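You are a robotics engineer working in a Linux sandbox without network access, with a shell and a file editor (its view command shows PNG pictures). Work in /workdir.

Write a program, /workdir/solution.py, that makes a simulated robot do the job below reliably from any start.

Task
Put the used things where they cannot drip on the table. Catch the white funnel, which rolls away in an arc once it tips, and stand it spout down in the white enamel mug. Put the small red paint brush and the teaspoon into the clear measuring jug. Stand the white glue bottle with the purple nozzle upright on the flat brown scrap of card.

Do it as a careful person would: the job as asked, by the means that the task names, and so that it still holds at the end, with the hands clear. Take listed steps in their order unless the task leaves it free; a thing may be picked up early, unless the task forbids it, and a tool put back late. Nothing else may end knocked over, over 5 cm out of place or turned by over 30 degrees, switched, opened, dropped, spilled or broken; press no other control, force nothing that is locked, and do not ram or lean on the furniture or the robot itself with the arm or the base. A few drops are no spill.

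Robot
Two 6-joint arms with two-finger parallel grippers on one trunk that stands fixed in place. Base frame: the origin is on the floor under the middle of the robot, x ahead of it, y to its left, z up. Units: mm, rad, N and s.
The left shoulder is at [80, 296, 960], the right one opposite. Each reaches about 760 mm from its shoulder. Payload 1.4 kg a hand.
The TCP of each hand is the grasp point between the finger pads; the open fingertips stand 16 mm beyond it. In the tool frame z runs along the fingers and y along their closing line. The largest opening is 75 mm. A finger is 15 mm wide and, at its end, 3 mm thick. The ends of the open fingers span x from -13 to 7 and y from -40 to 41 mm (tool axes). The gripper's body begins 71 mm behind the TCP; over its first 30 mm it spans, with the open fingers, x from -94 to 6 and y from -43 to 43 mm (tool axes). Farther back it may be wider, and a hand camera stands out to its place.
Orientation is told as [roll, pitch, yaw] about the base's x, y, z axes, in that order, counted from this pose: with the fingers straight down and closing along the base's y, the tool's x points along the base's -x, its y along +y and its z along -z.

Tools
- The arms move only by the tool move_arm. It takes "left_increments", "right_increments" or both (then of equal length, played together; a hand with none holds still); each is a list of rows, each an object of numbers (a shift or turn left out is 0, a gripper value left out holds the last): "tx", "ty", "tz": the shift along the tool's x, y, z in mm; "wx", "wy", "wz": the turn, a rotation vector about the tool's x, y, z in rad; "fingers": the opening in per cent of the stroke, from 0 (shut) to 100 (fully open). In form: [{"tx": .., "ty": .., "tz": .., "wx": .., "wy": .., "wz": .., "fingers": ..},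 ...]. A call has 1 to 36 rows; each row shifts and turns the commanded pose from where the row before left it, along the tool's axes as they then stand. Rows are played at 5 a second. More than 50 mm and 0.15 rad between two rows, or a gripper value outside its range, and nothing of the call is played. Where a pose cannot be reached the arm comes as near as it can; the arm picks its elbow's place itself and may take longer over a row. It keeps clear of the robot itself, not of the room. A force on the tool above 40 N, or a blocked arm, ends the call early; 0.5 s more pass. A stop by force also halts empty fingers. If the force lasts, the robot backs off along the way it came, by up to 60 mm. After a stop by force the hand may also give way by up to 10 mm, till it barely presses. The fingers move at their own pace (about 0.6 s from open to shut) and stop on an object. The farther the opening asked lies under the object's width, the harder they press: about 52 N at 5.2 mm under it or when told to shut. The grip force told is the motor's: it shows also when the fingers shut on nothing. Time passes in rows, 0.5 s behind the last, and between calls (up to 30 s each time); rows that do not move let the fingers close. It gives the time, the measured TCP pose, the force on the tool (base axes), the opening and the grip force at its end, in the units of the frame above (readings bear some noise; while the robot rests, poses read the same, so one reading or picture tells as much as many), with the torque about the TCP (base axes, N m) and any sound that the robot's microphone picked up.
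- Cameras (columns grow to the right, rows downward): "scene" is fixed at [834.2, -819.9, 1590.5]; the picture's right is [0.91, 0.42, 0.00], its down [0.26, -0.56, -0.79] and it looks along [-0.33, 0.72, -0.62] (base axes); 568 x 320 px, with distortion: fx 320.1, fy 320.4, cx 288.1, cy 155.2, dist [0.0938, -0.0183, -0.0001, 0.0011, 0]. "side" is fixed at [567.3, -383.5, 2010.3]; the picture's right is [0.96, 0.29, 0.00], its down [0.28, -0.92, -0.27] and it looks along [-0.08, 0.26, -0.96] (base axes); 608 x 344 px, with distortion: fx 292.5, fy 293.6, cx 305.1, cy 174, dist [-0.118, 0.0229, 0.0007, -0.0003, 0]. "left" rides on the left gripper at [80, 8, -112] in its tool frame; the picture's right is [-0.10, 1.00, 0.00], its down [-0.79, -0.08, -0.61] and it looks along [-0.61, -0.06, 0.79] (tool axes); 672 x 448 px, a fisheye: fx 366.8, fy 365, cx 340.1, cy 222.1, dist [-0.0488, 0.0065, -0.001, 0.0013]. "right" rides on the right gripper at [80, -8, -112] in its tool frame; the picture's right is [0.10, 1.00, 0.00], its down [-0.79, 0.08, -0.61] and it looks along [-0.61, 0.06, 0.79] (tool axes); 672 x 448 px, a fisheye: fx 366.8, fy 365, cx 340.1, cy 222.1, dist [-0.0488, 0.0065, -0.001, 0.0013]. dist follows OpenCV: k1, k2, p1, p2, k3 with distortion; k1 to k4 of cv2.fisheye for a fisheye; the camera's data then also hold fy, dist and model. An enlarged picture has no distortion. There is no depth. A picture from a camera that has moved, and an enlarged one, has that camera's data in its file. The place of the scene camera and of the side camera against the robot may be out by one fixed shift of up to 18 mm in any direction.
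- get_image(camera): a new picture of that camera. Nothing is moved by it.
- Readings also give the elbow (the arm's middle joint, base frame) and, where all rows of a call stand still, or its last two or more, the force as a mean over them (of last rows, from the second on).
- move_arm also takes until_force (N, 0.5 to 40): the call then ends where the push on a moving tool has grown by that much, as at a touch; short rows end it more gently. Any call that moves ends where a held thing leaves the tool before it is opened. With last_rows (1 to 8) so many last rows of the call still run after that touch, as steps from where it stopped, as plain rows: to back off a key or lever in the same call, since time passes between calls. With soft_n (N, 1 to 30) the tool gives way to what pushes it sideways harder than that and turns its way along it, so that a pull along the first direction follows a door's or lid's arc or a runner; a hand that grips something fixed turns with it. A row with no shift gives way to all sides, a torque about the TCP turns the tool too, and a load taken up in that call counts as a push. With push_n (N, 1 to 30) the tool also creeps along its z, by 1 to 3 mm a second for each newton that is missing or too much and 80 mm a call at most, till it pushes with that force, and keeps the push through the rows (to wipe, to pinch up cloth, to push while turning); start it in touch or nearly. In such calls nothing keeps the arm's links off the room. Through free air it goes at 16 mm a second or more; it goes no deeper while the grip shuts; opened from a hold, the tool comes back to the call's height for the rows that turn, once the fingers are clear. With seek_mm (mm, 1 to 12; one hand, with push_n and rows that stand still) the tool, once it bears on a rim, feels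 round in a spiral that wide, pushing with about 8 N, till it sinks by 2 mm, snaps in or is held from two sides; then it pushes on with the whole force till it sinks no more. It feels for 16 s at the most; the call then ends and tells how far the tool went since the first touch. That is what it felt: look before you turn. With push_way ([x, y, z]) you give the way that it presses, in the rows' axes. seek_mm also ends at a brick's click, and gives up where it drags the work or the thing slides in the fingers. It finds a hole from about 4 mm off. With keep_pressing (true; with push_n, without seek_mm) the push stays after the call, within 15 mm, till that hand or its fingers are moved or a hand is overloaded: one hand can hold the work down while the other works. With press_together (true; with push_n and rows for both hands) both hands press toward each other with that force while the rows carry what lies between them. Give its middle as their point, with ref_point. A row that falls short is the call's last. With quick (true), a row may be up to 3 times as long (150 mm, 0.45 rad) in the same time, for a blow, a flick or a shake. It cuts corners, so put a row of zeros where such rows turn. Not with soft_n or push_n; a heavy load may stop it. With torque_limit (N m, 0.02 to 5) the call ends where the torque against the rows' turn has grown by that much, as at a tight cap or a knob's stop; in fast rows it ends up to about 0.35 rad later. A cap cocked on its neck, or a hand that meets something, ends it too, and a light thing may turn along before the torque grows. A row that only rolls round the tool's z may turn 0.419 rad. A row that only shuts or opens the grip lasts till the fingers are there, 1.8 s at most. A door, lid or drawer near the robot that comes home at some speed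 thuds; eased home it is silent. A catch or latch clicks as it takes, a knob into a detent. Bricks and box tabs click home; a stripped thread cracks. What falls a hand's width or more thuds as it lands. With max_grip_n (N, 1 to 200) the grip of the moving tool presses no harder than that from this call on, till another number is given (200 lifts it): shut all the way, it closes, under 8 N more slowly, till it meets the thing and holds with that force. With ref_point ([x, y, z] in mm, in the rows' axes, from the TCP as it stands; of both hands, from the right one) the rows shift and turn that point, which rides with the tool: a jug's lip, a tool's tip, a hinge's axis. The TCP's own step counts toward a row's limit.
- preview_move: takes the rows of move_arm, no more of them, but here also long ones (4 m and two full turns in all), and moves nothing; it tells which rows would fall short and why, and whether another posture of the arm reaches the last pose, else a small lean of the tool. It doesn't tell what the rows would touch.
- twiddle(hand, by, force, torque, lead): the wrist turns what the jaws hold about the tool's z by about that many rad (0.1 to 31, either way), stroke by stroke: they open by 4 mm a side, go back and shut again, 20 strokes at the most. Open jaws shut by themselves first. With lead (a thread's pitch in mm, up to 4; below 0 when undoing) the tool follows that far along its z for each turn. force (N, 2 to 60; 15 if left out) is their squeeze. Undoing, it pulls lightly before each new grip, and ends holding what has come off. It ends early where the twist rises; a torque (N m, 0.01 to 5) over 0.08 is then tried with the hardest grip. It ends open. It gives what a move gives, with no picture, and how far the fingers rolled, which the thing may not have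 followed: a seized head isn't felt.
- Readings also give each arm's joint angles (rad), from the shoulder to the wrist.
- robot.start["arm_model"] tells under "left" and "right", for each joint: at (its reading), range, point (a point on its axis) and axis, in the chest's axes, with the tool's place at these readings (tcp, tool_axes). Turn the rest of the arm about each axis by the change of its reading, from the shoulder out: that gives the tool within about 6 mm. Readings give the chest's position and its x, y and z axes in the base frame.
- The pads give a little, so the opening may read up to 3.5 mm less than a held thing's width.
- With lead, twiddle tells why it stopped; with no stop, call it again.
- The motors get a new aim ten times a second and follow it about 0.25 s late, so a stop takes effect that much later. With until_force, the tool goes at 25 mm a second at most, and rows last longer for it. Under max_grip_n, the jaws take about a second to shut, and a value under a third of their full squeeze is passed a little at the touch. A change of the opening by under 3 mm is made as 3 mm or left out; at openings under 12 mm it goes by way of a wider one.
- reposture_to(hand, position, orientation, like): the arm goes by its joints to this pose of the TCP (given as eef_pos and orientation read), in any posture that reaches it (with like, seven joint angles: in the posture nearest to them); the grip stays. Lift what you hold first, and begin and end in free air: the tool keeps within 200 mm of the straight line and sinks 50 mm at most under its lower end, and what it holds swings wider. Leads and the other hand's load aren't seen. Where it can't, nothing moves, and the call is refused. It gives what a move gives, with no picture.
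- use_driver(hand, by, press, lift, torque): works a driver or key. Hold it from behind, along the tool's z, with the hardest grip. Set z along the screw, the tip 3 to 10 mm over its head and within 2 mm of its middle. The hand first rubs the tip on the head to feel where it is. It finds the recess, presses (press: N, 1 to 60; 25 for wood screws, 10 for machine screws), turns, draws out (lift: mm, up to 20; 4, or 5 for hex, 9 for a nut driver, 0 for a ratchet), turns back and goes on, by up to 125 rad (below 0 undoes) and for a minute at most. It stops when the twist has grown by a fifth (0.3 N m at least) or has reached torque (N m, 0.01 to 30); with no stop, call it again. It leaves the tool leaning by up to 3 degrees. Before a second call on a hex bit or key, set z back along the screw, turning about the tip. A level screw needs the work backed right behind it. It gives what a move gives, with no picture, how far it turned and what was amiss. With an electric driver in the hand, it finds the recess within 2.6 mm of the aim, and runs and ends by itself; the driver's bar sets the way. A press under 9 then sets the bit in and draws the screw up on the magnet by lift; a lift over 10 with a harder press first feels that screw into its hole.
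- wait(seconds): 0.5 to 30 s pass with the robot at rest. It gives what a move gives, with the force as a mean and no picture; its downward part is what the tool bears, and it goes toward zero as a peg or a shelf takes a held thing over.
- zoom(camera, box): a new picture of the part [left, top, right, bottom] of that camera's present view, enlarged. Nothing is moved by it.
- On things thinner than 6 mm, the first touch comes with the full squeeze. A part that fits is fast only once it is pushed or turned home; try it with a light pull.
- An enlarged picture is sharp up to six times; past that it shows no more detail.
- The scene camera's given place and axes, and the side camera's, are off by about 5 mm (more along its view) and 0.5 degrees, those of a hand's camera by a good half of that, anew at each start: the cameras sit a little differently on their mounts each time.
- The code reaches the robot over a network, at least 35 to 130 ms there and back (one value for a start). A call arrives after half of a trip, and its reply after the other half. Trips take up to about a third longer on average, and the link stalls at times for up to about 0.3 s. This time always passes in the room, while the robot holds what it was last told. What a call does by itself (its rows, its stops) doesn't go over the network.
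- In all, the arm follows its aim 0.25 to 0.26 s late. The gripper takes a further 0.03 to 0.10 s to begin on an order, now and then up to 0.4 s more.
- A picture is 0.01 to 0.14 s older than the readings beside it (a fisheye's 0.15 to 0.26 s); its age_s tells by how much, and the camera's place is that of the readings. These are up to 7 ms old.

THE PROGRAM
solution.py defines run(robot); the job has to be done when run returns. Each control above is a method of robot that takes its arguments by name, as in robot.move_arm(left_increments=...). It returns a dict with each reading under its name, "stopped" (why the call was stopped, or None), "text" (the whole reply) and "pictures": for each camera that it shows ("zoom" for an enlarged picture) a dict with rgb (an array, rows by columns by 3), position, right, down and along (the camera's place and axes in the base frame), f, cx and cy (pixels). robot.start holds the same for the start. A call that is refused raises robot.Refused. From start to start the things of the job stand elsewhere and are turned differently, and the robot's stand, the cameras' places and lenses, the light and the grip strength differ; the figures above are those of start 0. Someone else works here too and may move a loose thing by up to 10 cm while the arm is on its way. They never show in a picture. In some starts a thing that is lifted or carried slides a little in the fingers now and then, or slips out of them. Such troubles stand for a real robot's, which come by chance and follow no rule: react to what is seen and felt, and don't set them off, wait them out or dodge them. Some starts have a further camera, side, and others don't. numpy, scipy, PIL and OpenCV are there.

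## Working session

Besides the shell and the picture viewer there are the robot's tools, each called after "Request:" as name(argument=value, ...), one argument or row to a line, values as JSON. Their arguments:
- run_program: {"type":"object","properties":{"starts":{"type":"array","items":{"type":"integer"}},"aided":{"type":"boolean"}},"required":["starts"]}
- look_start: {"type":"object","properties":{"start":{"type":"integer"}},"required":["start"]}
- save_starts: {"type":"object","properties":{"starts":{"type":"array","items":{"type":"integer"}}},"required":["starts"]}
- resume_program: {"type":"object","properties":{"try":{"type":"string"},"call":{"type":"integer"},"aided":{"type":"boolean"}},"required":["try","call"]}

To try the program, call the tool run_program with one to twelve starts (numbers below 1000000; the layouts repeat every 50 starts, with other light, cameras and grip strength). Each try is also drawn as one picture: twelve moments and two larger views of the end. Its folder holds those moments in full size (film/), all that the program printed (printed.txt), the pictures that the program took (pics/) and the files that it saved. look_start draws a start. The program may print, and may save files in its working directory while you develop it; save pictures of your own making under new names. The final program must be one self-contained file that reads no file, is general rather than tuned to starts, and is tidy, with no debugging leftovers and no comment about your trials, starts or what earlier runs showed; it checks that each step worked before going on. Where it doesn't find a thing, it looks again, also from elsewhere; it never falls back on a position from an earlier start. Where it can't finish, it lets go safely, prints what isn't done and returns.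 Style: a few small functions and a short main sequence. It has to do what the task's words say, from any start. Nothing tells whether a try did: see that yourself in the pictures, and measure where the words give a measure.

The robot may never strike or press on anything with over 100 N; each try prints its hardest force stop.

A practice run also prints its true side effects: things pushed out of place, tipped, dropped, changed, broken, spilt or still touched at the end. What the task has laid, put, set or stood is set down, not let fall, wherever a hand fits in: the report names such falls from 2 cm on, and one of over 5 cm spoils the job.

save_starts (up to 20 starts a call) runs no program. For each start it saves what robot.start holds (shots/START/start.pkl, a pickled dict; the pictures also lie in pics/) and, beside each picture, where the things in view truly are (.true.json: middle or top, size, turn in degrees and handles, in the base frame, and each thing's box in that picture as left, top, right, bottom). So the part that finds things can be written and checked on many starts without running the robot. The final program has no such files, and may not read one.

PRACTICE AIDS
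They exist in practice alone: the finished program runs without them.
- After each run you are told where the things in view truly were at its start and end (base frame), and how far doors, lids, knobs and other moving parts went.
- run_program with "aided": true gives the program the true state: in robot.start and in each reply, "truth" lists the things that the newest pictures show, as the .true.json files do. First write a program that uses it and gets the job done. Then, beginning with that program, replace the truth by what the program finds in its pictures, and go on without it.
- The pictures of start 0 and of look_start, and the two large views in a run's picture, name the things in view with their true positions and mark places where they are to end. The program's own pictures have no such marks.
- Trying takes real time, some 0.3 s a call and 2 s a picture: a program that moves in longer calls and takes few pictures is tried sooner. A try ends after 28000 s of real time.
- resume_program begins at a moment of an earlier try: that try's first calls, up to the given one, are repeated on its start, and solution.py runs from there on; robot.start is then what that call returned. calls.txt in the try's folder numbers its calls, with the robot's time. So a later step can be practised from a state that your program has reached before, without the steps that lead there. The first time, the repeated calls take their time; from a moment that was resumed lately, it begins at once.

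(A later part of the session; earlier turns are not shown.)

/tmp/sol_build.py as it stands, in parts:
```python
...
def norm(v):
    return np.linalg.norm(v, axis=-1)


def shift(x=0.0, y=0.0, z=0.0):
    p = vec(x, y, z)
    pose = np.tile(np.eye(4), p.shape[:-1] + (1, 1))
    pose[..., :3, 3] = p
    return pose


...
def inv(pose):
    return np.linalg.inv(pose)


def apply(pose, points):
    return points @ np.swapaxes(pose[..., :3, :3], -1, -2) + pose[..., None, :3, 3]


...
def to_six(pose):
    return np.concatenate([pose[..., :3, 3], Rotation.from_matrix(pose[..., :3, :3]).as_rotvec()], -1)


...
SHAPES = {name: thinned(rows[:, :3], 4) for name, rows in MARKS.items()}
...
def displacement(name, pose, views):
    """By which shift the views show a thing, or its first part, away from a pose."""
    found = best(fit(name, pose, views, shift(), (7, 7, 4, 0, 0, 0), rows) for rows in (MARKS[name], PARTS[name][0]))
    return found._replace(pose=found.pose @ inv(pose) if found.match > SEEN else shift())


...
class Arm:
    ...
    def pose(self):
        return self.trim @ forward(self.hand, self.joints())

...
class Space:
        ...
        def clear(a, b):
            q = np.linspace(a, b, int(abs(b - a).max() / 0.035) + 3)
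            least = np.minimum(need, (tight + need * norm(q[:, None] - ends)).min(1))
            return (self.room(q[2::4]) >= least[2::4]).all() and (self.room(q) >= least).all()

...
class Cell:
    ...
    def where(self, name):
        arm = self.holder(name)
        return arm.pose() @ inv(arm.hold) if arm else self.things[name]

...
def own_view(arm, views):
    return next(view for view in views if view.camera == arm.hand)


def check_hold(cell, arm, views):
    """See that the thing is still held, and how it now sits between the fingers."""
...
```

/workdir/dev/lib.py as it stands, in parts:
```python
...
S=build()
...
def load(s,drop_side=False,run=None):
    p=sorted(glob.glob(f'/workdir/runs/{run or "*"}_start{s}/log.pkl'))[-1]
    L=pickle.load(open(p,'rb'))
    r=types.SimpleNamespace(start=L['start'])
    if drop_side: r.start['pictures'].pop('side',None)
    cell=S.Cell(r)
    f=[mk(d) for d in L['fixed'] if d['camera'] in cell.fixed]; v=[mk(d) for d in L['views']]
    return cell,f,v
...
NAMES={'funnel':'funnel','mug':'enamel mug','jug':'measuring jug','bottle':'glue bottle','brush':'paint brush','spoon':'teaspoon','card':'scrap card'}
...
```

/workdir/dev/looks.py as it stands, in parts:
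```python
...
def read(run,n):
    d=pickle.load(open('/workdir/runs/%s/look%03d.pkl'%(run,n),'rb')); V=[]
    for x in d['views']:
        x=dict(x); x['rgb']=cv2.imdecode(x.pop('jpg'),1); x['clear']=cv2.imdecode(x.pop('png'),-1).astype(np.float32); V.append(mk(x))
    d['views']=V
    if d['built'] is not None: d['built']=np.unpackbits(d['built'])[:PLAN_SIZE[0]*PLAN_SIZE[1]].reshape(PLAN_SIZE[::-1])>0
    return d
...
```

```bash
cd /workdir/dev; cat > t_x.py <<'E'
from looks import *
for n in (34,35,37,38,39,40):
    d=read('022_start128',n); t=d['truth']
    print(n,d['tag'],[(k,t[k]['centre'],t[k]['yaw'],t[k]['tilt']) for k in ('funnel','enamel mug') if k in t], d['things']['funnel'][:3,3],d['things']['funnel'][:3,2], np.degrees(d['arms']['left']['joints']), np.degrees(d['arms']['left']['offset']))
d=read('022_start128',38); a=d['arms']['left']; P=a['pose']@inv(a['hold']); V=[v for v in d['views'] if v.charted]
for dz in (0,-12,-24):
  for dx in (0,12,-12):
    r=displacement('bottle',shift(dx,0,dz)@P,V); print(dx,dz,'%.2f'%r.match,r.pose[:3,3]+[dx,0,dz])
E
OMP_NUM_THREADS=1 python t_x.py
```

```text
34 ['deliver', 'update'] [('funnel', [598.0, 154.0, 946.0], -49.0, 180), ('enamel mug', [601.0, 147.0, 920.0], -63.0, 0)] [592.89 169.36 887.73] [-0.02  0.01  1.  ] [ 14.65 -42.98 105.85  68.77  -0.27   0.14] [ 0.75 -0.28  1.38  3.74  1.2   1.88]
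35 ['take', 'sight'] [('funnel', [598.0, 154.0, 946.0], -49.0, 180), ('enamel mug', [601.0, 147.0, 920.0], -63.0, 0)] [592.89 169.36 887.73] [-0.02  0.01  1.  ] [ 16.88 -37.57 155.73 -18.96 -39.34   5.77] [ 0.75 -0.28  1.38  3.74  1.2   1.88]
37 ['deliver', 'pick_up'] [('funnel', [598.0, 154.0, 946.0], -49.0, 180), ('enamel mug', [601.0, 147.0, 920.0], -63.0, 0)] [592.89 169.36 887.73] [-0.02  0.01  1.  ] [  9.01 -35.92 143.17  -8.31 -31.07   3.81] [ 0.75 -0.28  1.38  3.74  1.2   1.88]
38 ['carry', 'check_way'] [('funnel', [598.0, 154.0, 946.0], -49.0, 180), ('enamel mug', [601.0, 147.0, 920.0], -63.0, 0)] [592.89 169.36 887.73] [-0.02  0.01  1.  ] [-24.63  51.33  48.64  -6.56  18.54  -1.7 ] [ 0.75 -0.28  1.38  3.74  1.2   1.88]
39 ['set_down', 'check_way'] [('funnel', [598.0, 154.0, 946.0], -49.0, 180), ('enamel mug', [601.0, 147.0, 920.0], -63.0, 0)] [592.89 169.36 887.73] [-0.02  0.01  1.  ] [-24.31  55.94  43.24   0.29  16.93  -3.58] [ 0.75 -0.28  1.38  3.74  1.2   1.88]
40 ['deliver', 'in_place'] [('funnel', [598.0, 154.0, 946.0], -49.0, 180), ('enamel mug', [601.0, 147.0, 920.0], -63.0, 0)] [592.89 169.36 887.73] [-0.02  0.01  1.  ] [ 18.82 -47.97 113.67  62.69  -5.31   0.9 ] [ 0.75 -0.28  1.38  3.74  1.2   1.88]
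0 0 0.32 [0. 0. 0.]
12 0 0.32 [12.  0.  0.]
-12 0 0.18 [-12.   0.   0.]
0 -12 0.41 [ 15.79  -3.13 -18.72]
12 -12 0.44 [ 19.   -14.3   -8.35]
-12 -12 0.20 [-12.   0. -12.]
0 -24 0.42 [ 16.02  -1.61 -21.59]
12 -24 0.40 [ 16.14  -1.82 -21.17]
-12 -24 0.40 [ 15.67  -1.13 -21.23]
```

```bash
cd /workdir; cat > solution.py <<'E'
import numpy as np, cv2
def run(robot):
    print(robot.start['text'][:1500])
    for cam,box in (('side',None),('scene',None),('left',None)):
        p=robot.get_image(camera=cam)['pictures'][cam]; cv2.imwrite('my_%s.png'%cam,p['rgb'][...,::-1])
    r=robot.wait(seconds=1); print(r['text'][:1200])
    t=r.get('truth'); print([(x['name'],x['centre'],x['tilt'],x['foot_top_z']) for x in (t['things'] if isinstance(t,dict) else t) if x['name'] in('glue bottle','funnel')])
E
```

```text
(no output)
```

Request:
resume_program(
  try="022_start128",
  call=467,
  aided=true,
)

```text
start 128: the program ran to its end; ended at 542 s after 4 calls; force stops 0; side effects: glue is still touched; picture: runs/023_start128/film.png
truly, at the start (base frame, mm): funnel middle [580.0, -10.0, 942.0], turned 90.0 degrees; enamel mug middle [601.0, 147.0, 920.0], turned -63.0 degrees; paint brush middle [401.0, -505.0, 887.0], turned -90.0 degrees; measuring jug middle [652.0, -448.0, 952.0], turned -33.0 degrees; teaspoon middle [503.0, -139.0, 887.0], turned -154.0 degrees; glue bottle middle [430.0, 256.0, 967.0], turned -100.0 degrees; scrap card middle [729.0, 40.0, 881.0], turned -90.0 degrees; sanding block middle [480.0, -700.0, 895.0], turned -90.0 degrees
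truly, at the end (base frame, mm): funnel middle [598.0, 154.0, 946.0], turned -49.0 degrees; enamel mug middle [601.0, 147.0, 920.0], turned -63.0 degrees; paint brush middle [676.0, -442.0, 970.0], turned 180.0 degrees; measuring jug middle [652.0, -448.0, 952.0], turned -33.0 degrees; teaspoon middle [639.0, -430.0, 936.0], turned -157.0 degrees; glue bottle middle [731.0, 43.0, 986.0], turned -84.0 degrees; scrap card middle [729.0, 40.0, 881.0], turned -90.0 degrees; cooler latch middle [804.0, 162.0, 944.0], turned to -0.0 degrees (shut 0.0, open 90.0); hanging loop middle [834.0, -13.0, 883.0]; crumb of old foam middle [775.0, -160.0, 883.0], turned 30.0 degrees; bench brush middle [858.0, -165.0, 903.0], turned -86.0 degrees; steel-belted cooler middle [981.0, 215.0, 1052.0], turned -74.0 degrees; cooler lid middle [983.0, 215.0, 895.0], turned to -0.0 degrees (shut 0.0, open 100.0); drain end carrying handle middle [1066.0, -73.0, 942.0], turned to -0.0 degrees (shut 0.0, open 168.0); marker pen middle [1063.0, -181.0, 889.0], turned -138.0 degrees
truly, parts that move: cooler latch turns from 0 (shut) to 90 (open) degrees: -0 at the start, -0 to -0 on the way, -0 at the end; tool case clasp turns from 0 (shut) to 75 (open) degrees: 0 at the start, 0 to 0 on the way, 0 at the end; plain end carrying handle turns from 0 (shut) to 168 (open) degrees: -0 at the start, -0 to -0 on the way, -0 at the end; tool case lid turns from 0 (shut) to 105 (open) degrees: -0 at the start, -0 to -0 on the way, -0 at the end; cooler lid turns from 0 (shut) to 100 (open) degrees: -0 at the start, -0 to -0 on the way, -0 at the end; drain end carrying handle turns from 0 (shut) to 168 (open) degrees: -0 at the start, -0 to -0 on the way, -0 at the end
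t: 539.9
left_eef_pos: [720.6, 37.0, 1082.9]
left_orientation: [-0.787, -1.49, 0.648]
left_force: [1.1, 0.3, 0.2]
left_ft_torque: [-0.03, -0.04, 0.0]
left_grip_width: 28.4
left_grasp_force: 57.3
left_joint angles: [0.443, 0.902, 0.0, 0.84, -0.112, 1.873, 0.075]
left_elbow: [265.0, 202.1, 1123.1]
right_eef_pos: [237.5, -343.9, 1124.1]
right_orientation: [0.021, -0.839, -0.276]
right_force: [0.2, -0.1, 0.3]
right_ft_torque: [0.01, 0.03, 0.01]
right_grip_width: 32.5
right_grasp_force: 0.0
right_joint angles: [-0.243, -0.745, 0.0, 1.852, 1.194, 1.574, 0.023]
right_elbow: [-94.1, -262.0, 1154.0]
left joints allow a turn about the tool's z of: [2.094, -1.92]
chest position: [0.1, 0.2, 960.0]
chest axes: [[1.0, 0.0, -0.0001], [0.0, 1.0, 0.0], [0.0001, 0.0, 1.0]]
stops so far: 1
stopped in row 8 (left hand): the arm was blocked; the commanded pose is now the measured one
t: 542.0
left_eef_pos: [720.6, 37.1, 1082.5]
left_orientation: [-0.777, -1.491, 0.639]
left_force: [0.7, -0.3, -1.6]
left_mean force: [1.36, -0.55, -0.44]
left_ft_torque: [-0.01, -0.02, 0.0]
left_grip_width: 28.4
left_grasp_force: 56.8
left_joint angles: [0.443, 0.904, 0.0, 0.84, -0.112, 1.873, 0.075]
left_elbow: [265.0, 202.1, 1123.1]
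right_eef_pos: [237.5, -343.9, 1124.1]
right_orientation: [0.021, -0.839, -0.276]
right_force: [0.2, -0.5, -0.1]
right_mean force: [-0.12, -0.16, 0.14]
right_ft_torque: [0.0, -0.03, 0.01]
right_grip_width: 32.5
right_grasp_force: 0.1
right_joint angles: [-0.243, -0.745, 0.0, 1.852, 1.194, 1.574, 0.023]
right_elbow: [-94.1, -262.0, 1154.0]
chest position: [0.1, 0.2, 960.0]
chest axes: [[1.0, 0.0, -0.0001], [0.0, 1.0, 0.0], [0.0001, 0.0, 1.0]]
stops so far: 1
[('funnel', [598.0, 154.0, 946.0], 180, [884.0, 1009.0]), ('glue bottle', [731.0, 43.0, 986.0], 3, [897.0, 1075.0])]
```

```bash
cd /workdir; ls runs/023_start128; cat > solution.py <<'E'
import numpy as np, cv2
def run(robot):
    out=[]
    for cam in ('side','scene'):
        P=robot.get_image(camera=cam)['pictures'][cam]
        d=np.array([640,70,1000.])-P['position']; z=d@P['along']; u=P['cx']+P['f']*(d@P['right'])/z; v=P['cy']+P['f']*(d@P['down'])/z
        out.append(robot.zoom(camera=cam,box=[u-50,v-40,u+50,v+40])['pictures']['zoom']['rgb'])
    P=robot.get_image(camera='right')['pictures']['right']
    d=np.array([640,70,1000.])-P['position']; z=d@P['along']; r=np.hypot(d@P['right'],d@P['down']); k=np.arctan2(r,z)/r; u=P['cx']+P['f']*(d@P['right'])*k; v=P['cy']+P['f']*(d@P['down'])*k
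    print(u,v)
    out.append(robot.zoom(camera='right',box=[max(u-80,0),max(v-60,0),min(u+80,672),min(v+60,448)])['pictures']['zoom']['rgb'])
    cv2.imwrite('/workdir/dev/my.png',np.hstack([cv2.resize((255*(o/255)**.7).astype(np.uint8),(640,512)) for o in out])[...,::-1])
    for k in range(3):
        r=robot.move_arm(left_increments=[{'fingers':0}]); print(r['stopped'],r['left_eef_pos'],r['left_force'])
E
```

```text
calls.txt
film
film.png
my_left.png
my_scene.png
my_side.png
pics
printed.txt
solution.py
```

Request:
resume_program(
  try="022_start128",
  call=467,
)

```text
start 128: the program ran to its end; ended at 544 s after 9 calls; force stops 0; side effects: glue is still touched; picture: runs/024_start128/film.png
truly, at the start (base frame, mm): funnel middle [580.0, -10.0, 942.0], turned 90.0 degrees; enamel mug middle [601.0, 147.0, 920.0], turned -63.0 degrees; paint brush middle [401.0, -505.0, 887.0], turned -90.0 degrees; measuring jug middle [652.0, -448.0, 952.0], turned -33.0 degrees; teaspoon middle [503.0, -139.0, 887.0], turned -154.0 degrees; glue bottle middle [430.0, 256.0, 967.0], turned -100.0 degrees; scrap card middle [729.0, 40.0, 881.0], turned -90.0 degrees; sanding block middle [480.0, -700.0, 895.0], turned -90.0 degrees
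truly, at the end (base frame, mm): funnel middle [598.0, 154.0, 946.0], turned -49.0 degrees; enamel mug middle [601.0, 147.0, 920.0], turned -63.0 degrees; paint brush middle [676.0, -442.0, 970.0], turned 180.0 degrees; measuring jug middle [652.0, -448.0, 952.0], turned -33.0 degrees; teaspoon middle [639.0, -430.0, 936.0], turned -157.0 degrees; glue bottle middle [724.0, 46.0, 972.0], turned -84.0 degrees; scrap card middle [729.0, 40.0, 881.0], turned -90.0 degrees; cooler latch middle [804.0, 162.0, 944.0], turned to -0.0 degrees (shut 0.0, open 90.0); hanging loop middle [834.0, -13.0, 883.0]; bench brush middle [858.0, -165.0, 903.0], turned -86.0 degrees; steel-belted cooler middle [981.0, 215.0, 1052.0], turned -74.0 degrees; cooler lid middle [983.0, 215.0, 895.0], turned to -0.0 degrees (shut 0.0, open 100.0); drain end carrying handle middle [1066.0, -73.0, 942.0], turned to -0.0 degrees (shut 0.0, open 168.0); marker pen middle [1063.0, -181.0, 889.0], turned -138.0 degrees
truly, parts that move: cooler latch turns from 0 (shut) to 90 (open) degrees: -0 at the start, -0 to -0 on the way, -0 at the end; cooler lid turns from 0 (shut) to 100 (open) degrees: -0 at the start, -0 to -0 on the way, -0 at the end; drain end carrying handle turns from 0 (shut) to 168 (open) degrees: -0 at the start, -0 to -0 on the way, -0 at the end
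639.6714239047755 175.68630833230588
stopped in row 1 (left hand): the arm was blocked; the commanded pose is now the measured one [718.9, 38.1, 1066.9] [0.2, -0.6, -0.6]
None [719.0, 38.2, 1066.8] [1.2, -0.3, -0.1]
None [719.0, 38.2, 1066.8] [-0.5, 0.0, -0.4]
```

View /workdir/dev/my.png

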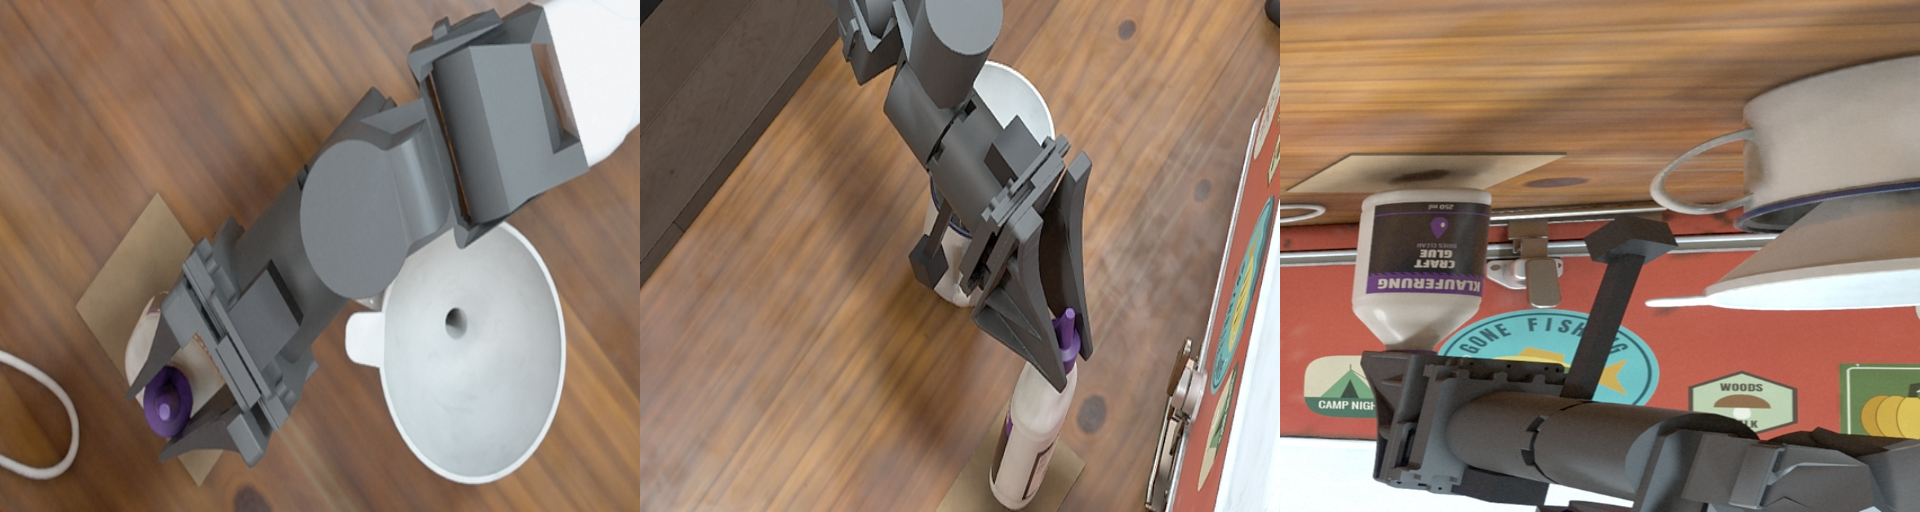

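```bash
cd /workdir; grep -l "was blocked" runs/*/log.txt; for f in $(grep -l "was blocked" runs/*/log.txt | grep -v 022_); do echo $f; grep -B5 -A2 "was blocked" $f | cut -c1-190 | head -40; done; echo; grep -h "reach l" runs/02[0-2]*/log.txt | awk '{gsub(/[\[\]]/,""); print}' | awk '{b2=$(NF-4); b3=$(NF-3); b4=$(NF-2); s=(b2<0?-b2:b2)+(b3<0?-b3:b3)+(b4<0?-b4:b4)*0.5; print s, $0}' | sort -rn | head -12 | cut -c1-120
```

```text
runs/013_start23/log.txt
runs/017_start29/log.txt
runs/019_start17/log.txt
runs/022_start128/log.txt
runs/013_start23/log.txt
  expected [ 730.6   90.1 1038.4]
 reg hover_bottle left False [-0. -0. -0.] [ 0.  0. -0.]
left   reach error [ -3.7   1.9 -41.2] 6.7 None [8.9, -3.4, 1.3] bias [-0.2 -0.5  1.5  0.5  0.2 -0.1]
left   reach error [ -1.7   3.4 -39.1] 6.8 None [7.9, -3.9, 4.2] bias [-0.1  1.   1.7  5.7  0.6 -0.4]
left   reach error [ -1.1   2.7 -37. ] 5.6 None [3.9, -1.6, 6.7] bias [-0.   2.7  2.5  8.8  1.1 -0.2]
left   reach error [ -0.2   2.8 -40.9] 6.6 stopped in row 5 (left hand): the arm was blocked; the commanded pose is now the measured one [-2.4, 0.1, 1.4] bias [0. 0. 0. 0. 0. 0.]
down bottle ([735.0, 86.0, 971.0], 135.0, 2, [882.0, 1060.0]) t=324
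 width 7.0
runs/017_start29/log.txt
 667  727    locate bottle 0.48 first 0.48 false 0.41 moved 0.8 err [2.1 -7.8 0.5] true tilt 0 yaw -132.0 low 0
 667  727    own view 0.44 [-2.4 -6.0 0.6]
 676  731     reach r [0.8 -0.8 1.0] gap 1.5 bias [0.1 0.7 -0.6 0.4 -0.4 -0.1]
 677  732     reach r [1.5 -0.5 -0.9] gap 1.9 bias [-0.0 0.8 -0.8 0.8 -0.4 -0.0]
 678  732     fingers r 0 29.10
 682  736 !! TROUBLE in send : the right arm stopped: stopped in row 6 (right hand): the arm was blocked; the commanded pose is now the measured one
 682  736 DELIVER bottle
 683  736     fingers r 0 29.10
runs/019_start17/log.txt
 502 1560    hold bottle w 28.00 m 0.52 0.51 change [-0.1 0.6 0.4] [0.3 -0.1 -0.3] err [-7.1 4.4 2.3] true tilt 1 yaw -62.0 low 45 est tilt 1
 502 1560 CARRY bottle
 502 1560 CHOOSE bottle
 502 1562  plan bottle left by_cap card 32.00 tool z [0.8 0.6 -0.2] [1.0 0.2 -0.2] down [726 107 883] [0.0 0.0 1.0]
 502 1562     route 2
 511 1569 !! TROUBLE in send : the left arm stopped: stopped in row 16 (left hand): the arm was blocked; the commanded pose is now the measured one
 511 1569 DELIVER bottle
 512 1570     fingers l 0 28.00
--
 538 1602     fingers l 0 27.90
 538 1602 CARRY bottle
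 538 1602 CHOOSE bottle
 538 1604  plan bottle left by_cap card 31.99 tool z [0.9 0.2 -0.3] [1.0 -0.0 -0.2] down [726 107 883] [0.0 0.0 1.0]
 538 1604     route 1
 544 1608 !! TROUBLE in send : the left arm stopped: stopped in row 3 (left hand): the arm was blocked; the commanded pose is now the measured one
 544 1608 DELIVER bottle
 545 1608     fingers l 0 27.90
--
 551 1617    displ right side scene 0.45 0.22 [-5.6 5.2 -8.7]
 551 1617    hold bottle w 27.90 m 0.47 0.47 0.48 0.47 0.46 0.45 0.43 0.40 change [0.7 0.3 -0.4] [0.2 -0.4 0.0] err [-1.8 14.3 1.5] true tilt 3 yaw -86.0 low 39 est tilt 2
 551 1617    locate card 0.53  moved 0.3 err [-2.5 17.2 1.4] true tilt 0 yaw -90.0 low 0
 551 1617 SET_DOWN ('left', 'by_cap', 'card')
 552 1618 !! TROUBLE in send : the left arm stopped: stopped in row 2 (left hand): the force on the tool passed its limit at 40 N (the readings are from after the stop); the commanded pose i
 555 1620 !! TROUBLE in send : the left arm stopped: stopped in row 6 (left hand): the arm was blocked; the commanded pose is now the measured one
 555 1620 DELIVER bottle
 556 1620     fingers l 0 27.90
--
 562 1628    hold bottle w 27.90 m 0.41 0.42 0.41 0.42 0.41 0.41 0.28 0.13 change [-0.2 -0.3 -0.3] [0.1 0.3 0.2] err [-0.2 14.1 2.1] true tilt 2 yaw -86.0 low 54 est tilt 0
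 562 1628    locate card 0.53  moved 0.0 err [-2.5 17.2 1.4] true tilt 0 yaw -90.0 low 0
 562 1628 SET_DOWN ('left', 'by_cap', 'card')
 566 1630 !! TROUBLE in send : the left arm stopped: stopped in row 14 (left hand): the force on the tool passed its limit at 40 N (the readings are from after the stop); the commanded pose 
 568 1632 DELIVER bottle
 570 1633 !! TROUBLE in send : the left arm stopped: stopped in row 1 (left hand): the arm was blocked; the commanded pose is now the measured one
 570 1633 DELIVER bottle
 571 1633     fingers l 0 27.90
--
 578 1641   look 43 carry check_way 4 l -- r [-5.1 -0.2 3.5]
 578 1641    displ right side scene 0.40 0.26 [2.9 -0.6 -6.0]
 578 1641    hold bottle w 27.90 m 0.49 0.47 0.46 0.47 0.45 0.45 0.41 0.13 change [0.1 0.1 0.7] [0.0 0.5 -0.0] err [-0.8 14.6 1.8] true tilt 3 yaw -98.0 low 49 est tilt 1
 578 1641    locate card 0.54  moved 0.0 err [-2.5 17.2 1.4] true tilt 0 yaw -90.0 low 0

6.5  811  862     reach l -0.7 1.3 -7.8 gap 8.0 bias -0.2 3.7 -2.4 0.8 -0.2 -0.7
6.4  678  768     reach l -1.6 -0.4 14.2 gap 14.3 bias -0.1 -1.3 -3.5 -3.2 1.0 0.3
6  672  762     reach l 0.3 -0.3 0.1 gap 0.4 bias 0.2 0.8 -4.3 -1.8 -0.4 -0.4
5.4  871  945     reach l -2.4 0.8 -0.2 gap 2.5 bias 0.3 -1.6 1.8 -4.0 0.5 -0.7
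5.25  431  586     reach l -0.1 -0.1 -0.5 gap 0.5 bias -0.1 -2.6 -0.7 -3.9 -0.1 -0.0
5.2 1510 1213     reach l 0.7 -2.2 -4.0 gap 4.6 bias 0.0 -2.1 0.5 -5.2 -0.4 0.2
5.2  680  769     reach l -0.9 -0.9 1.2 gap 1.7 bias -0.1 0.4 -3.7 -2.2 0.1 0.3
5.05  878  952     reach l 0.0 -0.9 4.4 gap 4.5 bias -0.0 -1.0 2.0 -4.1 1.0 -0.6
5.05  556  657     reach l -0.5 -2.5 -2.7 gap 3.7 bias -0.6 -1.0 2.1 -3.9 0.5 -2.7
5  639  720     reach l 0.8 -0.8 4.7 gap 4.9 bias -0.3 -2.6 0.2 -4.4 -0.2 -0.2
4.85 1509 1212     reach l -1.6 1.3 10.2 gap 10.4 bias 0.2 -2.6 0.2 -4.1 -0.3 0.1
4.8  585  688     reach l 0.6 1.0 -8.1 gap 8.2 bias 0.0 -1.7 -1.5 -3.2 -0.3 0.4
```

```bash
cd /workdir/dev; cat > t_hold.py <<'E'
from looks import *
import types
def centre(name,pose):
    p=SHAPES[name]; return apply(pose,((p.min(0)+p.max(0))/2)[None])[0]
def cases(names):
    for run in sorted(glob.glob('/workdir/runs/019*')+glob.glob('/workdir/runs/02[0-2]*')):
        run=run.split('/')[-1]; lines=open('/workdir/runs/%s/log.txt'%run).read().split('\n'); n=None
        for l in lines:
            w=l.split()
            if len(w)>4 and w[2]=='look': n=int(w[3]); tag=w[4]+'/'+w[5]
            if len(w)>4 and w[2]=='hold' and w[3] in names and 'err' in w: yield run,n,tag,w[3]
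def setup(run,n,name):
    d=read(run,n); h=[h for h,a in d['arms'].items() if a['thing']==name][0]; a=d['arms'][h]
    arm=types.SimpleNamespace(hand=h,thing=name,hold=a['hold'],trim=shift(),holding=lambda:True); arm.pose=lambda:arm.trim@a['pose']
    cell=types.SimpleNamespace(where=lambda n:arm.pose()@inv(arm.hold))
    off=np.zeros(3)
    for k in range(n,0,-1):
        e=pickle.load(open('/workdir/runs/%s/look%03d.pkl'%(run,k),'rb')); t=e['truth'].get('measuring jug')
        if t and 'jug' in e['things']:
            y=np.radians(t['yaw']); off[:2]=e['things']['jug'][:2,3]-(np.array(t['centre'][:2])-14.5*np.array([np.cos(y),np.sin(y)])); break
    return d,cell,arm,off,a['width']
def err(d,cell,name,off):
    t=d['truth'][NAMES[name]]; P=cell.where(name)
    return np.r_[centre(name,P)-off-t['centre'],apply(P,SHAPES[name])[:,2].min()-t['foot_top_z'][0]]
if __name__=='__main__':
    F=[]; f0=S.fit
    def fit(*a,**k): r=f0(*a,**k); F.append(r.match); return r
    S.fit=fit
    for k,(run,n,tag,name) in enumerate(cases(sys.argv[1].split(','))):
        d,cell,arm,off,w=setup(run,n,name); e0=err(d,cell,name,off); F.clear(); h0=arm.hold
        S.check_hold(cell,arm,d['views']); e1=err(d,cell,name,off); c=to_six(inv(arm.hold)@h0)
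        print(run[1:3]+run[9:],n,tag[-5:],'w%.0f'%w,'CU'[not S.own_view(arm,d['views']).charted],'%3.0f>%3.0f'%(norm(e0[:3]),norm(e1[:3])),e0.round().astype(int),e1.round().astype(int),'ch',c[[0,2]].round().astype(int),'%.0f'%np.degrees(c[4]),' '.join('%.0f'%(100*x) for x in F),flush=True)
E
export OMP_NUM_THREADS=1; (python t_hold.py spoon > /tmp/h0.txt & python t_hold.py brush > /tmp/h1.txt; wait); grep _way /tmp/h0.txt | cut -c1-150
```

```text
191 27 k_way w7 C  10>  2 [3 9 0 3] [ 1  2 -1  3] ch [-7  4] -0 72 73
191 28 k_way w7 C   2>  1 [0 2 1 5] [ 1  0 -1  2] ch [0 3] 0 71 70
191 33 k_way w8 U  10> 12 [ 4  7 -4 -2] [ 7  8 -5 -3] ch [0 3] -0 30 29 41 44 44 39 44 30 35 23
1913 23 k_way w8 C   4>  2 [ 1 -1  4  9] [ 0 -2  0  5] ch [1 1] 1 66 65
1913 24 k_way w8 C   3>  3 [ 0 -3  1  5] [ 0 -3  0  4] ch [0 0] 1 63 63
1913 29 k_way w1 U  14> 15 [ 4 -1 13 17] [ 4  0 15 19] ch [-2  0] 2 29 30 37 40 36 30 24 23 34 24
1917 26 k_way w8 C   7>  6 [ 1 -5 -5 -1] [ 0 -5 -2  2] ch [ 1 -2] -1 68 68
1917 27 k_way w8 C   5>  4 [ 1 -5 -2  4] [ 0 -4 -1  4] ch [-1 -1] -0 64 64
1917 32 k_way w2 U   3>  3 [0 2 3 6] [1 2 2 5] ch [0 2] 1 31 28 28 26 28 28 17 22 18 16
1922 26 k_way w7 C   3>  4 [-3 -1  0  3] [-2  3  1  5] ch [ 3 -1] -1 70 69
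1922 27 k_way w7 C   3>  5 [-2  2  2  5] [-2  3  2  6] ch [ 1 -1] 0 68 66
1922 32 k_way w8 U   6>  8 [-1  6  3  4] [-7  2  3  5] ch [0 0] 0 39 38 49 48 47 46 35 44 38 27
1922 33 k_way w8 U   6>  9 [5 1 3 5] [-4  2  8 11] ch [-4 -5] 5 37 37 39 49 48 52 41 33 40 29
1926 22 k_way w7 C   3>  2 [3 0 1 3] [2 0 0 2] ch [1 0] 1 74 73
1926 23 k_way w7 U   4>  3 [ 3  2 -1  3] [1 3 0 4] ch [0 0] 0 58 57 71 71
1926 28 k_way w7 C   2>  2 [2 1 0 3] [2 2 0 3] ch [ 0 -1] 1 74 73
1926 29 k_way w7 C   2>  2 [ 2 -1  1  6] [1 1 1 6] ch [ 1 -1] 0 70 70
1926 34 k_way w7 C   3>  3 [ 3  0 -1  3] [3 0 0 3] ch [ 0 -1] 1 69 69
1926 35 k_way w7 C   1>  1 [1 0 0 5] [1 1 0 6] ch [1 0] 1 64 64
1926 44 k_way w1 C   4>  6 [2 4 0 9] [ 3  5 -1  8] ch [1 1] 1 48 48 48 48 44 50 44 32
1926 45 k_way w1 C   6>  8 [ 4  4 -2  8] [ 4  6 -2  8] ch [ 2 -2] 0 43 46 44 46 39 38 35 38
1926 50 k_way w6 C   3>  3 [2 2 0 6] [1 2 0 5] ch [ 1 -1] 1 67 69
1926 51 k_way w6 U   3>  5 [0 3 0 8] [-1  5  0  8] ch [0 0] 0 50 51 66 67
1926 56 k_way w6 C   1>  1 [1 0 0 8] [1 0 0 7] ch [1 0] 1 66 66
1926 57 k_way w6 C   1>  2 [1 0 0 9] [1 1 0 9] ch [1 0] 0 61 61
1926 62 k_way w7 C   3>  2 [ 3  0 -1  5] [ 2  0 -1  5] ch [ 1 -1] 1 65 66
1926 63 k_way w7 C   1>  2 [1 0 0 8] [1 1 0 9] ch [ 0 -1] 0 61 60
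1926 68 k_way w7 C   2>  3 [2 2 1 5] [1 3 1 5] ch [ 1 -1] 1 68 68
1926 69 k_way w7 C   2>  2 [0 1 1 8] [0 1 1 8] ch [1 0] 1 67 68
1927 22 k_way w7 C   2>  2 [-1 -1  1  8] [ 0 -2  0  6] ch [-1  1] 1 68 68
1927 23 k_way w7 C   2>  2 [-1 -2  1  7] [-1 -2  0  6] ch [0 1] 0 64 64
1927 31 k_way w8 U   6>  5 [5 4 0 5] [-1  4  0  6] ch [ 1 -2] 3 34 31 44 42 42 45 38 34 30 29
1941 22 k_way w7 C   1>  1 [ 0 -1  0  5] [ 0 -1  0  5] ch [ 0 -1] -0 78 77
1941 23 k_way w7 U   0>  1 [0 0 0 4] [0 1 0 3] ch [-1  0] -1 49 49 77 76
1941 32 k_way w1 U   7>  7 [-6  2  4  8] [-6  2  4  8] ch [0 0] -0 16 18 23 26 23 30 26 30 25 26
1945 25 k_way w8 C   5>  3 [-1 -4 -2  5] [ 0 -3  0  7] ch [-2  1] -0 66 67
2017 25 k_way w8 C   6>  6 [ 2 -6 -1  5] [ 2 -6  0  6] ch [0 0] -0 67 66
2017 26 k_way w8 C   5>  5 [ 2 -5  0  5] [ 2 -5  1  6] ch [ 0 -1] -0 64 64
2017 31 k_way w8 U   5>  5 [ 2 -1  5  6] [-2 -1  5  7] ch [ 0 -2] 2 31 31 39 39 39 29 29 27 30 26
2026 23 k_way w7 C   4>  2 [3 2 1 7] [ 1 -1 -1  3] ch [-1  3] -2 76 76
2026 24 k_way w1 C   5> 26 [ 3 -1  4 18] [ 3  9 24  9] ch [ 0 -9] 27 40 44 51 50 58 53 54 47
2031 23 k_way w8 U   6>  3 [ 0 -5  3  4] [3 1 1 2] ch [0 3] 3 40 40 47 53 48 50 25 34 27 31
2036 24 k_way w8 U   4> 13 [-2  0  4  5] [-5  4 11 13] ch [-2 -3] -0 45 45 46 44 36 45 31 31 22 33
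207 37 k_way w8 U   4>  5 [-2 -3  1  8] [-3 -3  3 10] ch [-2 -1] 0 27 29 58 57
2111 40 k_way w7 C   2>  1 [ 1 -1  1  8] [ 1 -1  0  7] ch [0 1] 0 53 52
2111 41 k_way w1 C   4>  4 [ 1  0  4 16] [ 4 -2  1 13] ch [-2  4] -0 38 37 36 36 39 37 44 15
2111 46 k_way w1 U   7>  8 [-5  4  2  8] [-3 -7  1  7] ch [0 1] 0 37 40 35 36 35 37 36 39 26 28
2112 42 k_way w8 U   5>  7 [ 2  3  3 10] [5 6 1 8] ch [1 3] -1 21 21 43 48 45 49 46 48 46 40
212 27 k_way w8 C   1>  2 [0 1 1 9] [1 1 1 8] ch [-1 -1] 1 53 56
212 28 k_way w8 C   1>  2 [0 1 0 8] [0 1 1 8] ch [ 0 -1] 0 49 54 53 53 54 43 29 22
212 33 k_way w8 U   4>  9 [-3  3  1  3] [-6 -6 -1  2] ch [ 0 -1] -0 38 37 43 47 45 44 37 26 36 25
215 30 k_way w1 C  13> 12 [-6  7  9 14] [-6  8  7 12] ch [1 2] 2 31 34 30 33 24 30 23 25
216 27 k_way w8 C   5>  5 [-1 -4  1  4] [ 0 -5  0  3] ch [-1  1] 0 69 69
216 28 k_way w8 C   5>  5 [-1 -4  3  5] [-1 -5  2  4] ch [0 1] 0 65 66
216 33 k_way w8 U   5>  5 [2 5 0 4] [1 5 1 5] ch [ 0 -1] 1 32 33 32 37 36 39 36 29 46 36
219 25 k_way w7 C   1>  1 [0 0 1 4] [0 0 1 4] ch [0 0] -0 78 78
219 26 k_way w7 U   1>  4 [-1  0  0  4] [-3  2  2  5] ch [ 0 -1] -1 48 41 75 74
219 31 k_way w8 C   7>  9 [ 4  1 -5  3] [ 6  3 -7  1] ch [0 2] -1 54 57
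22104 22 k_way w7 C   4>  3 [2 4 1 8] [2 1 1 8] ch [3 1] -1 65 65
22104 23 k_way w7 C   3>  2 [2 1 1 7] [2 0 0 6] ch [1 1] 0 65 65
22104 28 k_way w8 U   5>  7 [3 5 0 6] [-4  4  4 10] ch [-2 -4] 3 31 31 41 38 40 49 40 37 39 30
22104 29 k_way w8 U  17>  6 [17  4  0  4] [ 2  4  4 13] ch [-4  0] 17 30 31 36 42 46 42 42 35 39 23
22104 30 k_way w1 C  20> 11 [19 -4  4  6] [ 6  1  9 11] ch [ -1 -10] 5 19 34 35 27 33 30 30 29
22104 31 k_way w1 U  14> 20 [ 3 -1 14 18] [ 6  1 19 23] ch [-6  0] -1 34 34 39 37 32 38 38 29 31 25
22116 22 k_way w8 U   6>  6 [-1  6  1  4] [-1  6 -1  3] ch [1 1] 1 27 28 31 34 36 35 29 30 26 25
22118 30 k_way w1 U  15> 12 [-8  4 12 17] [-6  2 10 14] ch [2 3] -1 28 29 30 30 28 29 34 27 28 24
22119 29 k_way w8 U   1> 21 [0 0 1 4] [ 11 -17   4   6] ch [0 1] 0 40 37 40 45 43 37 28 34 36 21
22119 30 k_way w8 U  10> 14 [ 6  3  7 11] [ 6  5 11 15] ch [-4 -1] -0 27 26 35 40 40 33 42 26 38 29
22119 31 k_way w8 U   6> 16 [ 3  5 -1  2] [14  7  5  8] ch [-2  3] -7 31 33 34 44 44 43 30 38 33 28
22119 32 k_way w8 U  16>  8 [14  6  4  6] [ 6  5 -3 -2] ch [1 2] 9 36 36 33 41 44 44 43 28 33 30
22121 22 k_way w6 C   5>  4 [ 4 -1  1  2] [ 3 -1  1  3] ch [ 0 -1] -0 73 73
22121 23 k_way w6 C   4>  4 [ 3 -1  2  3] [3 0 2 3] ch [0 1] -0 71 70
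22121 32 k_way w8 U   8> 11 [ 3  2 -7 -3] [-9  2 -7 -3] ch [2 1] 1 33 42 39 43 42 44 26 18 36 20
22128 25 k_way w8 C   3>  3 [-2 -1  1  5] [-2 -2  1  5] ch [1 0] 0 70 70
22128 26 k_way w8 C   2>  3 [-2 -2  0  5] [-2 -2  0  5] ch [1 0] 0 65 67
22128 31 k_way w1 C   5>  5 [-4  0  3  8] [-4  3  0  5] ch [2 1] 0 32 31 31 29 26 30 23 21
```

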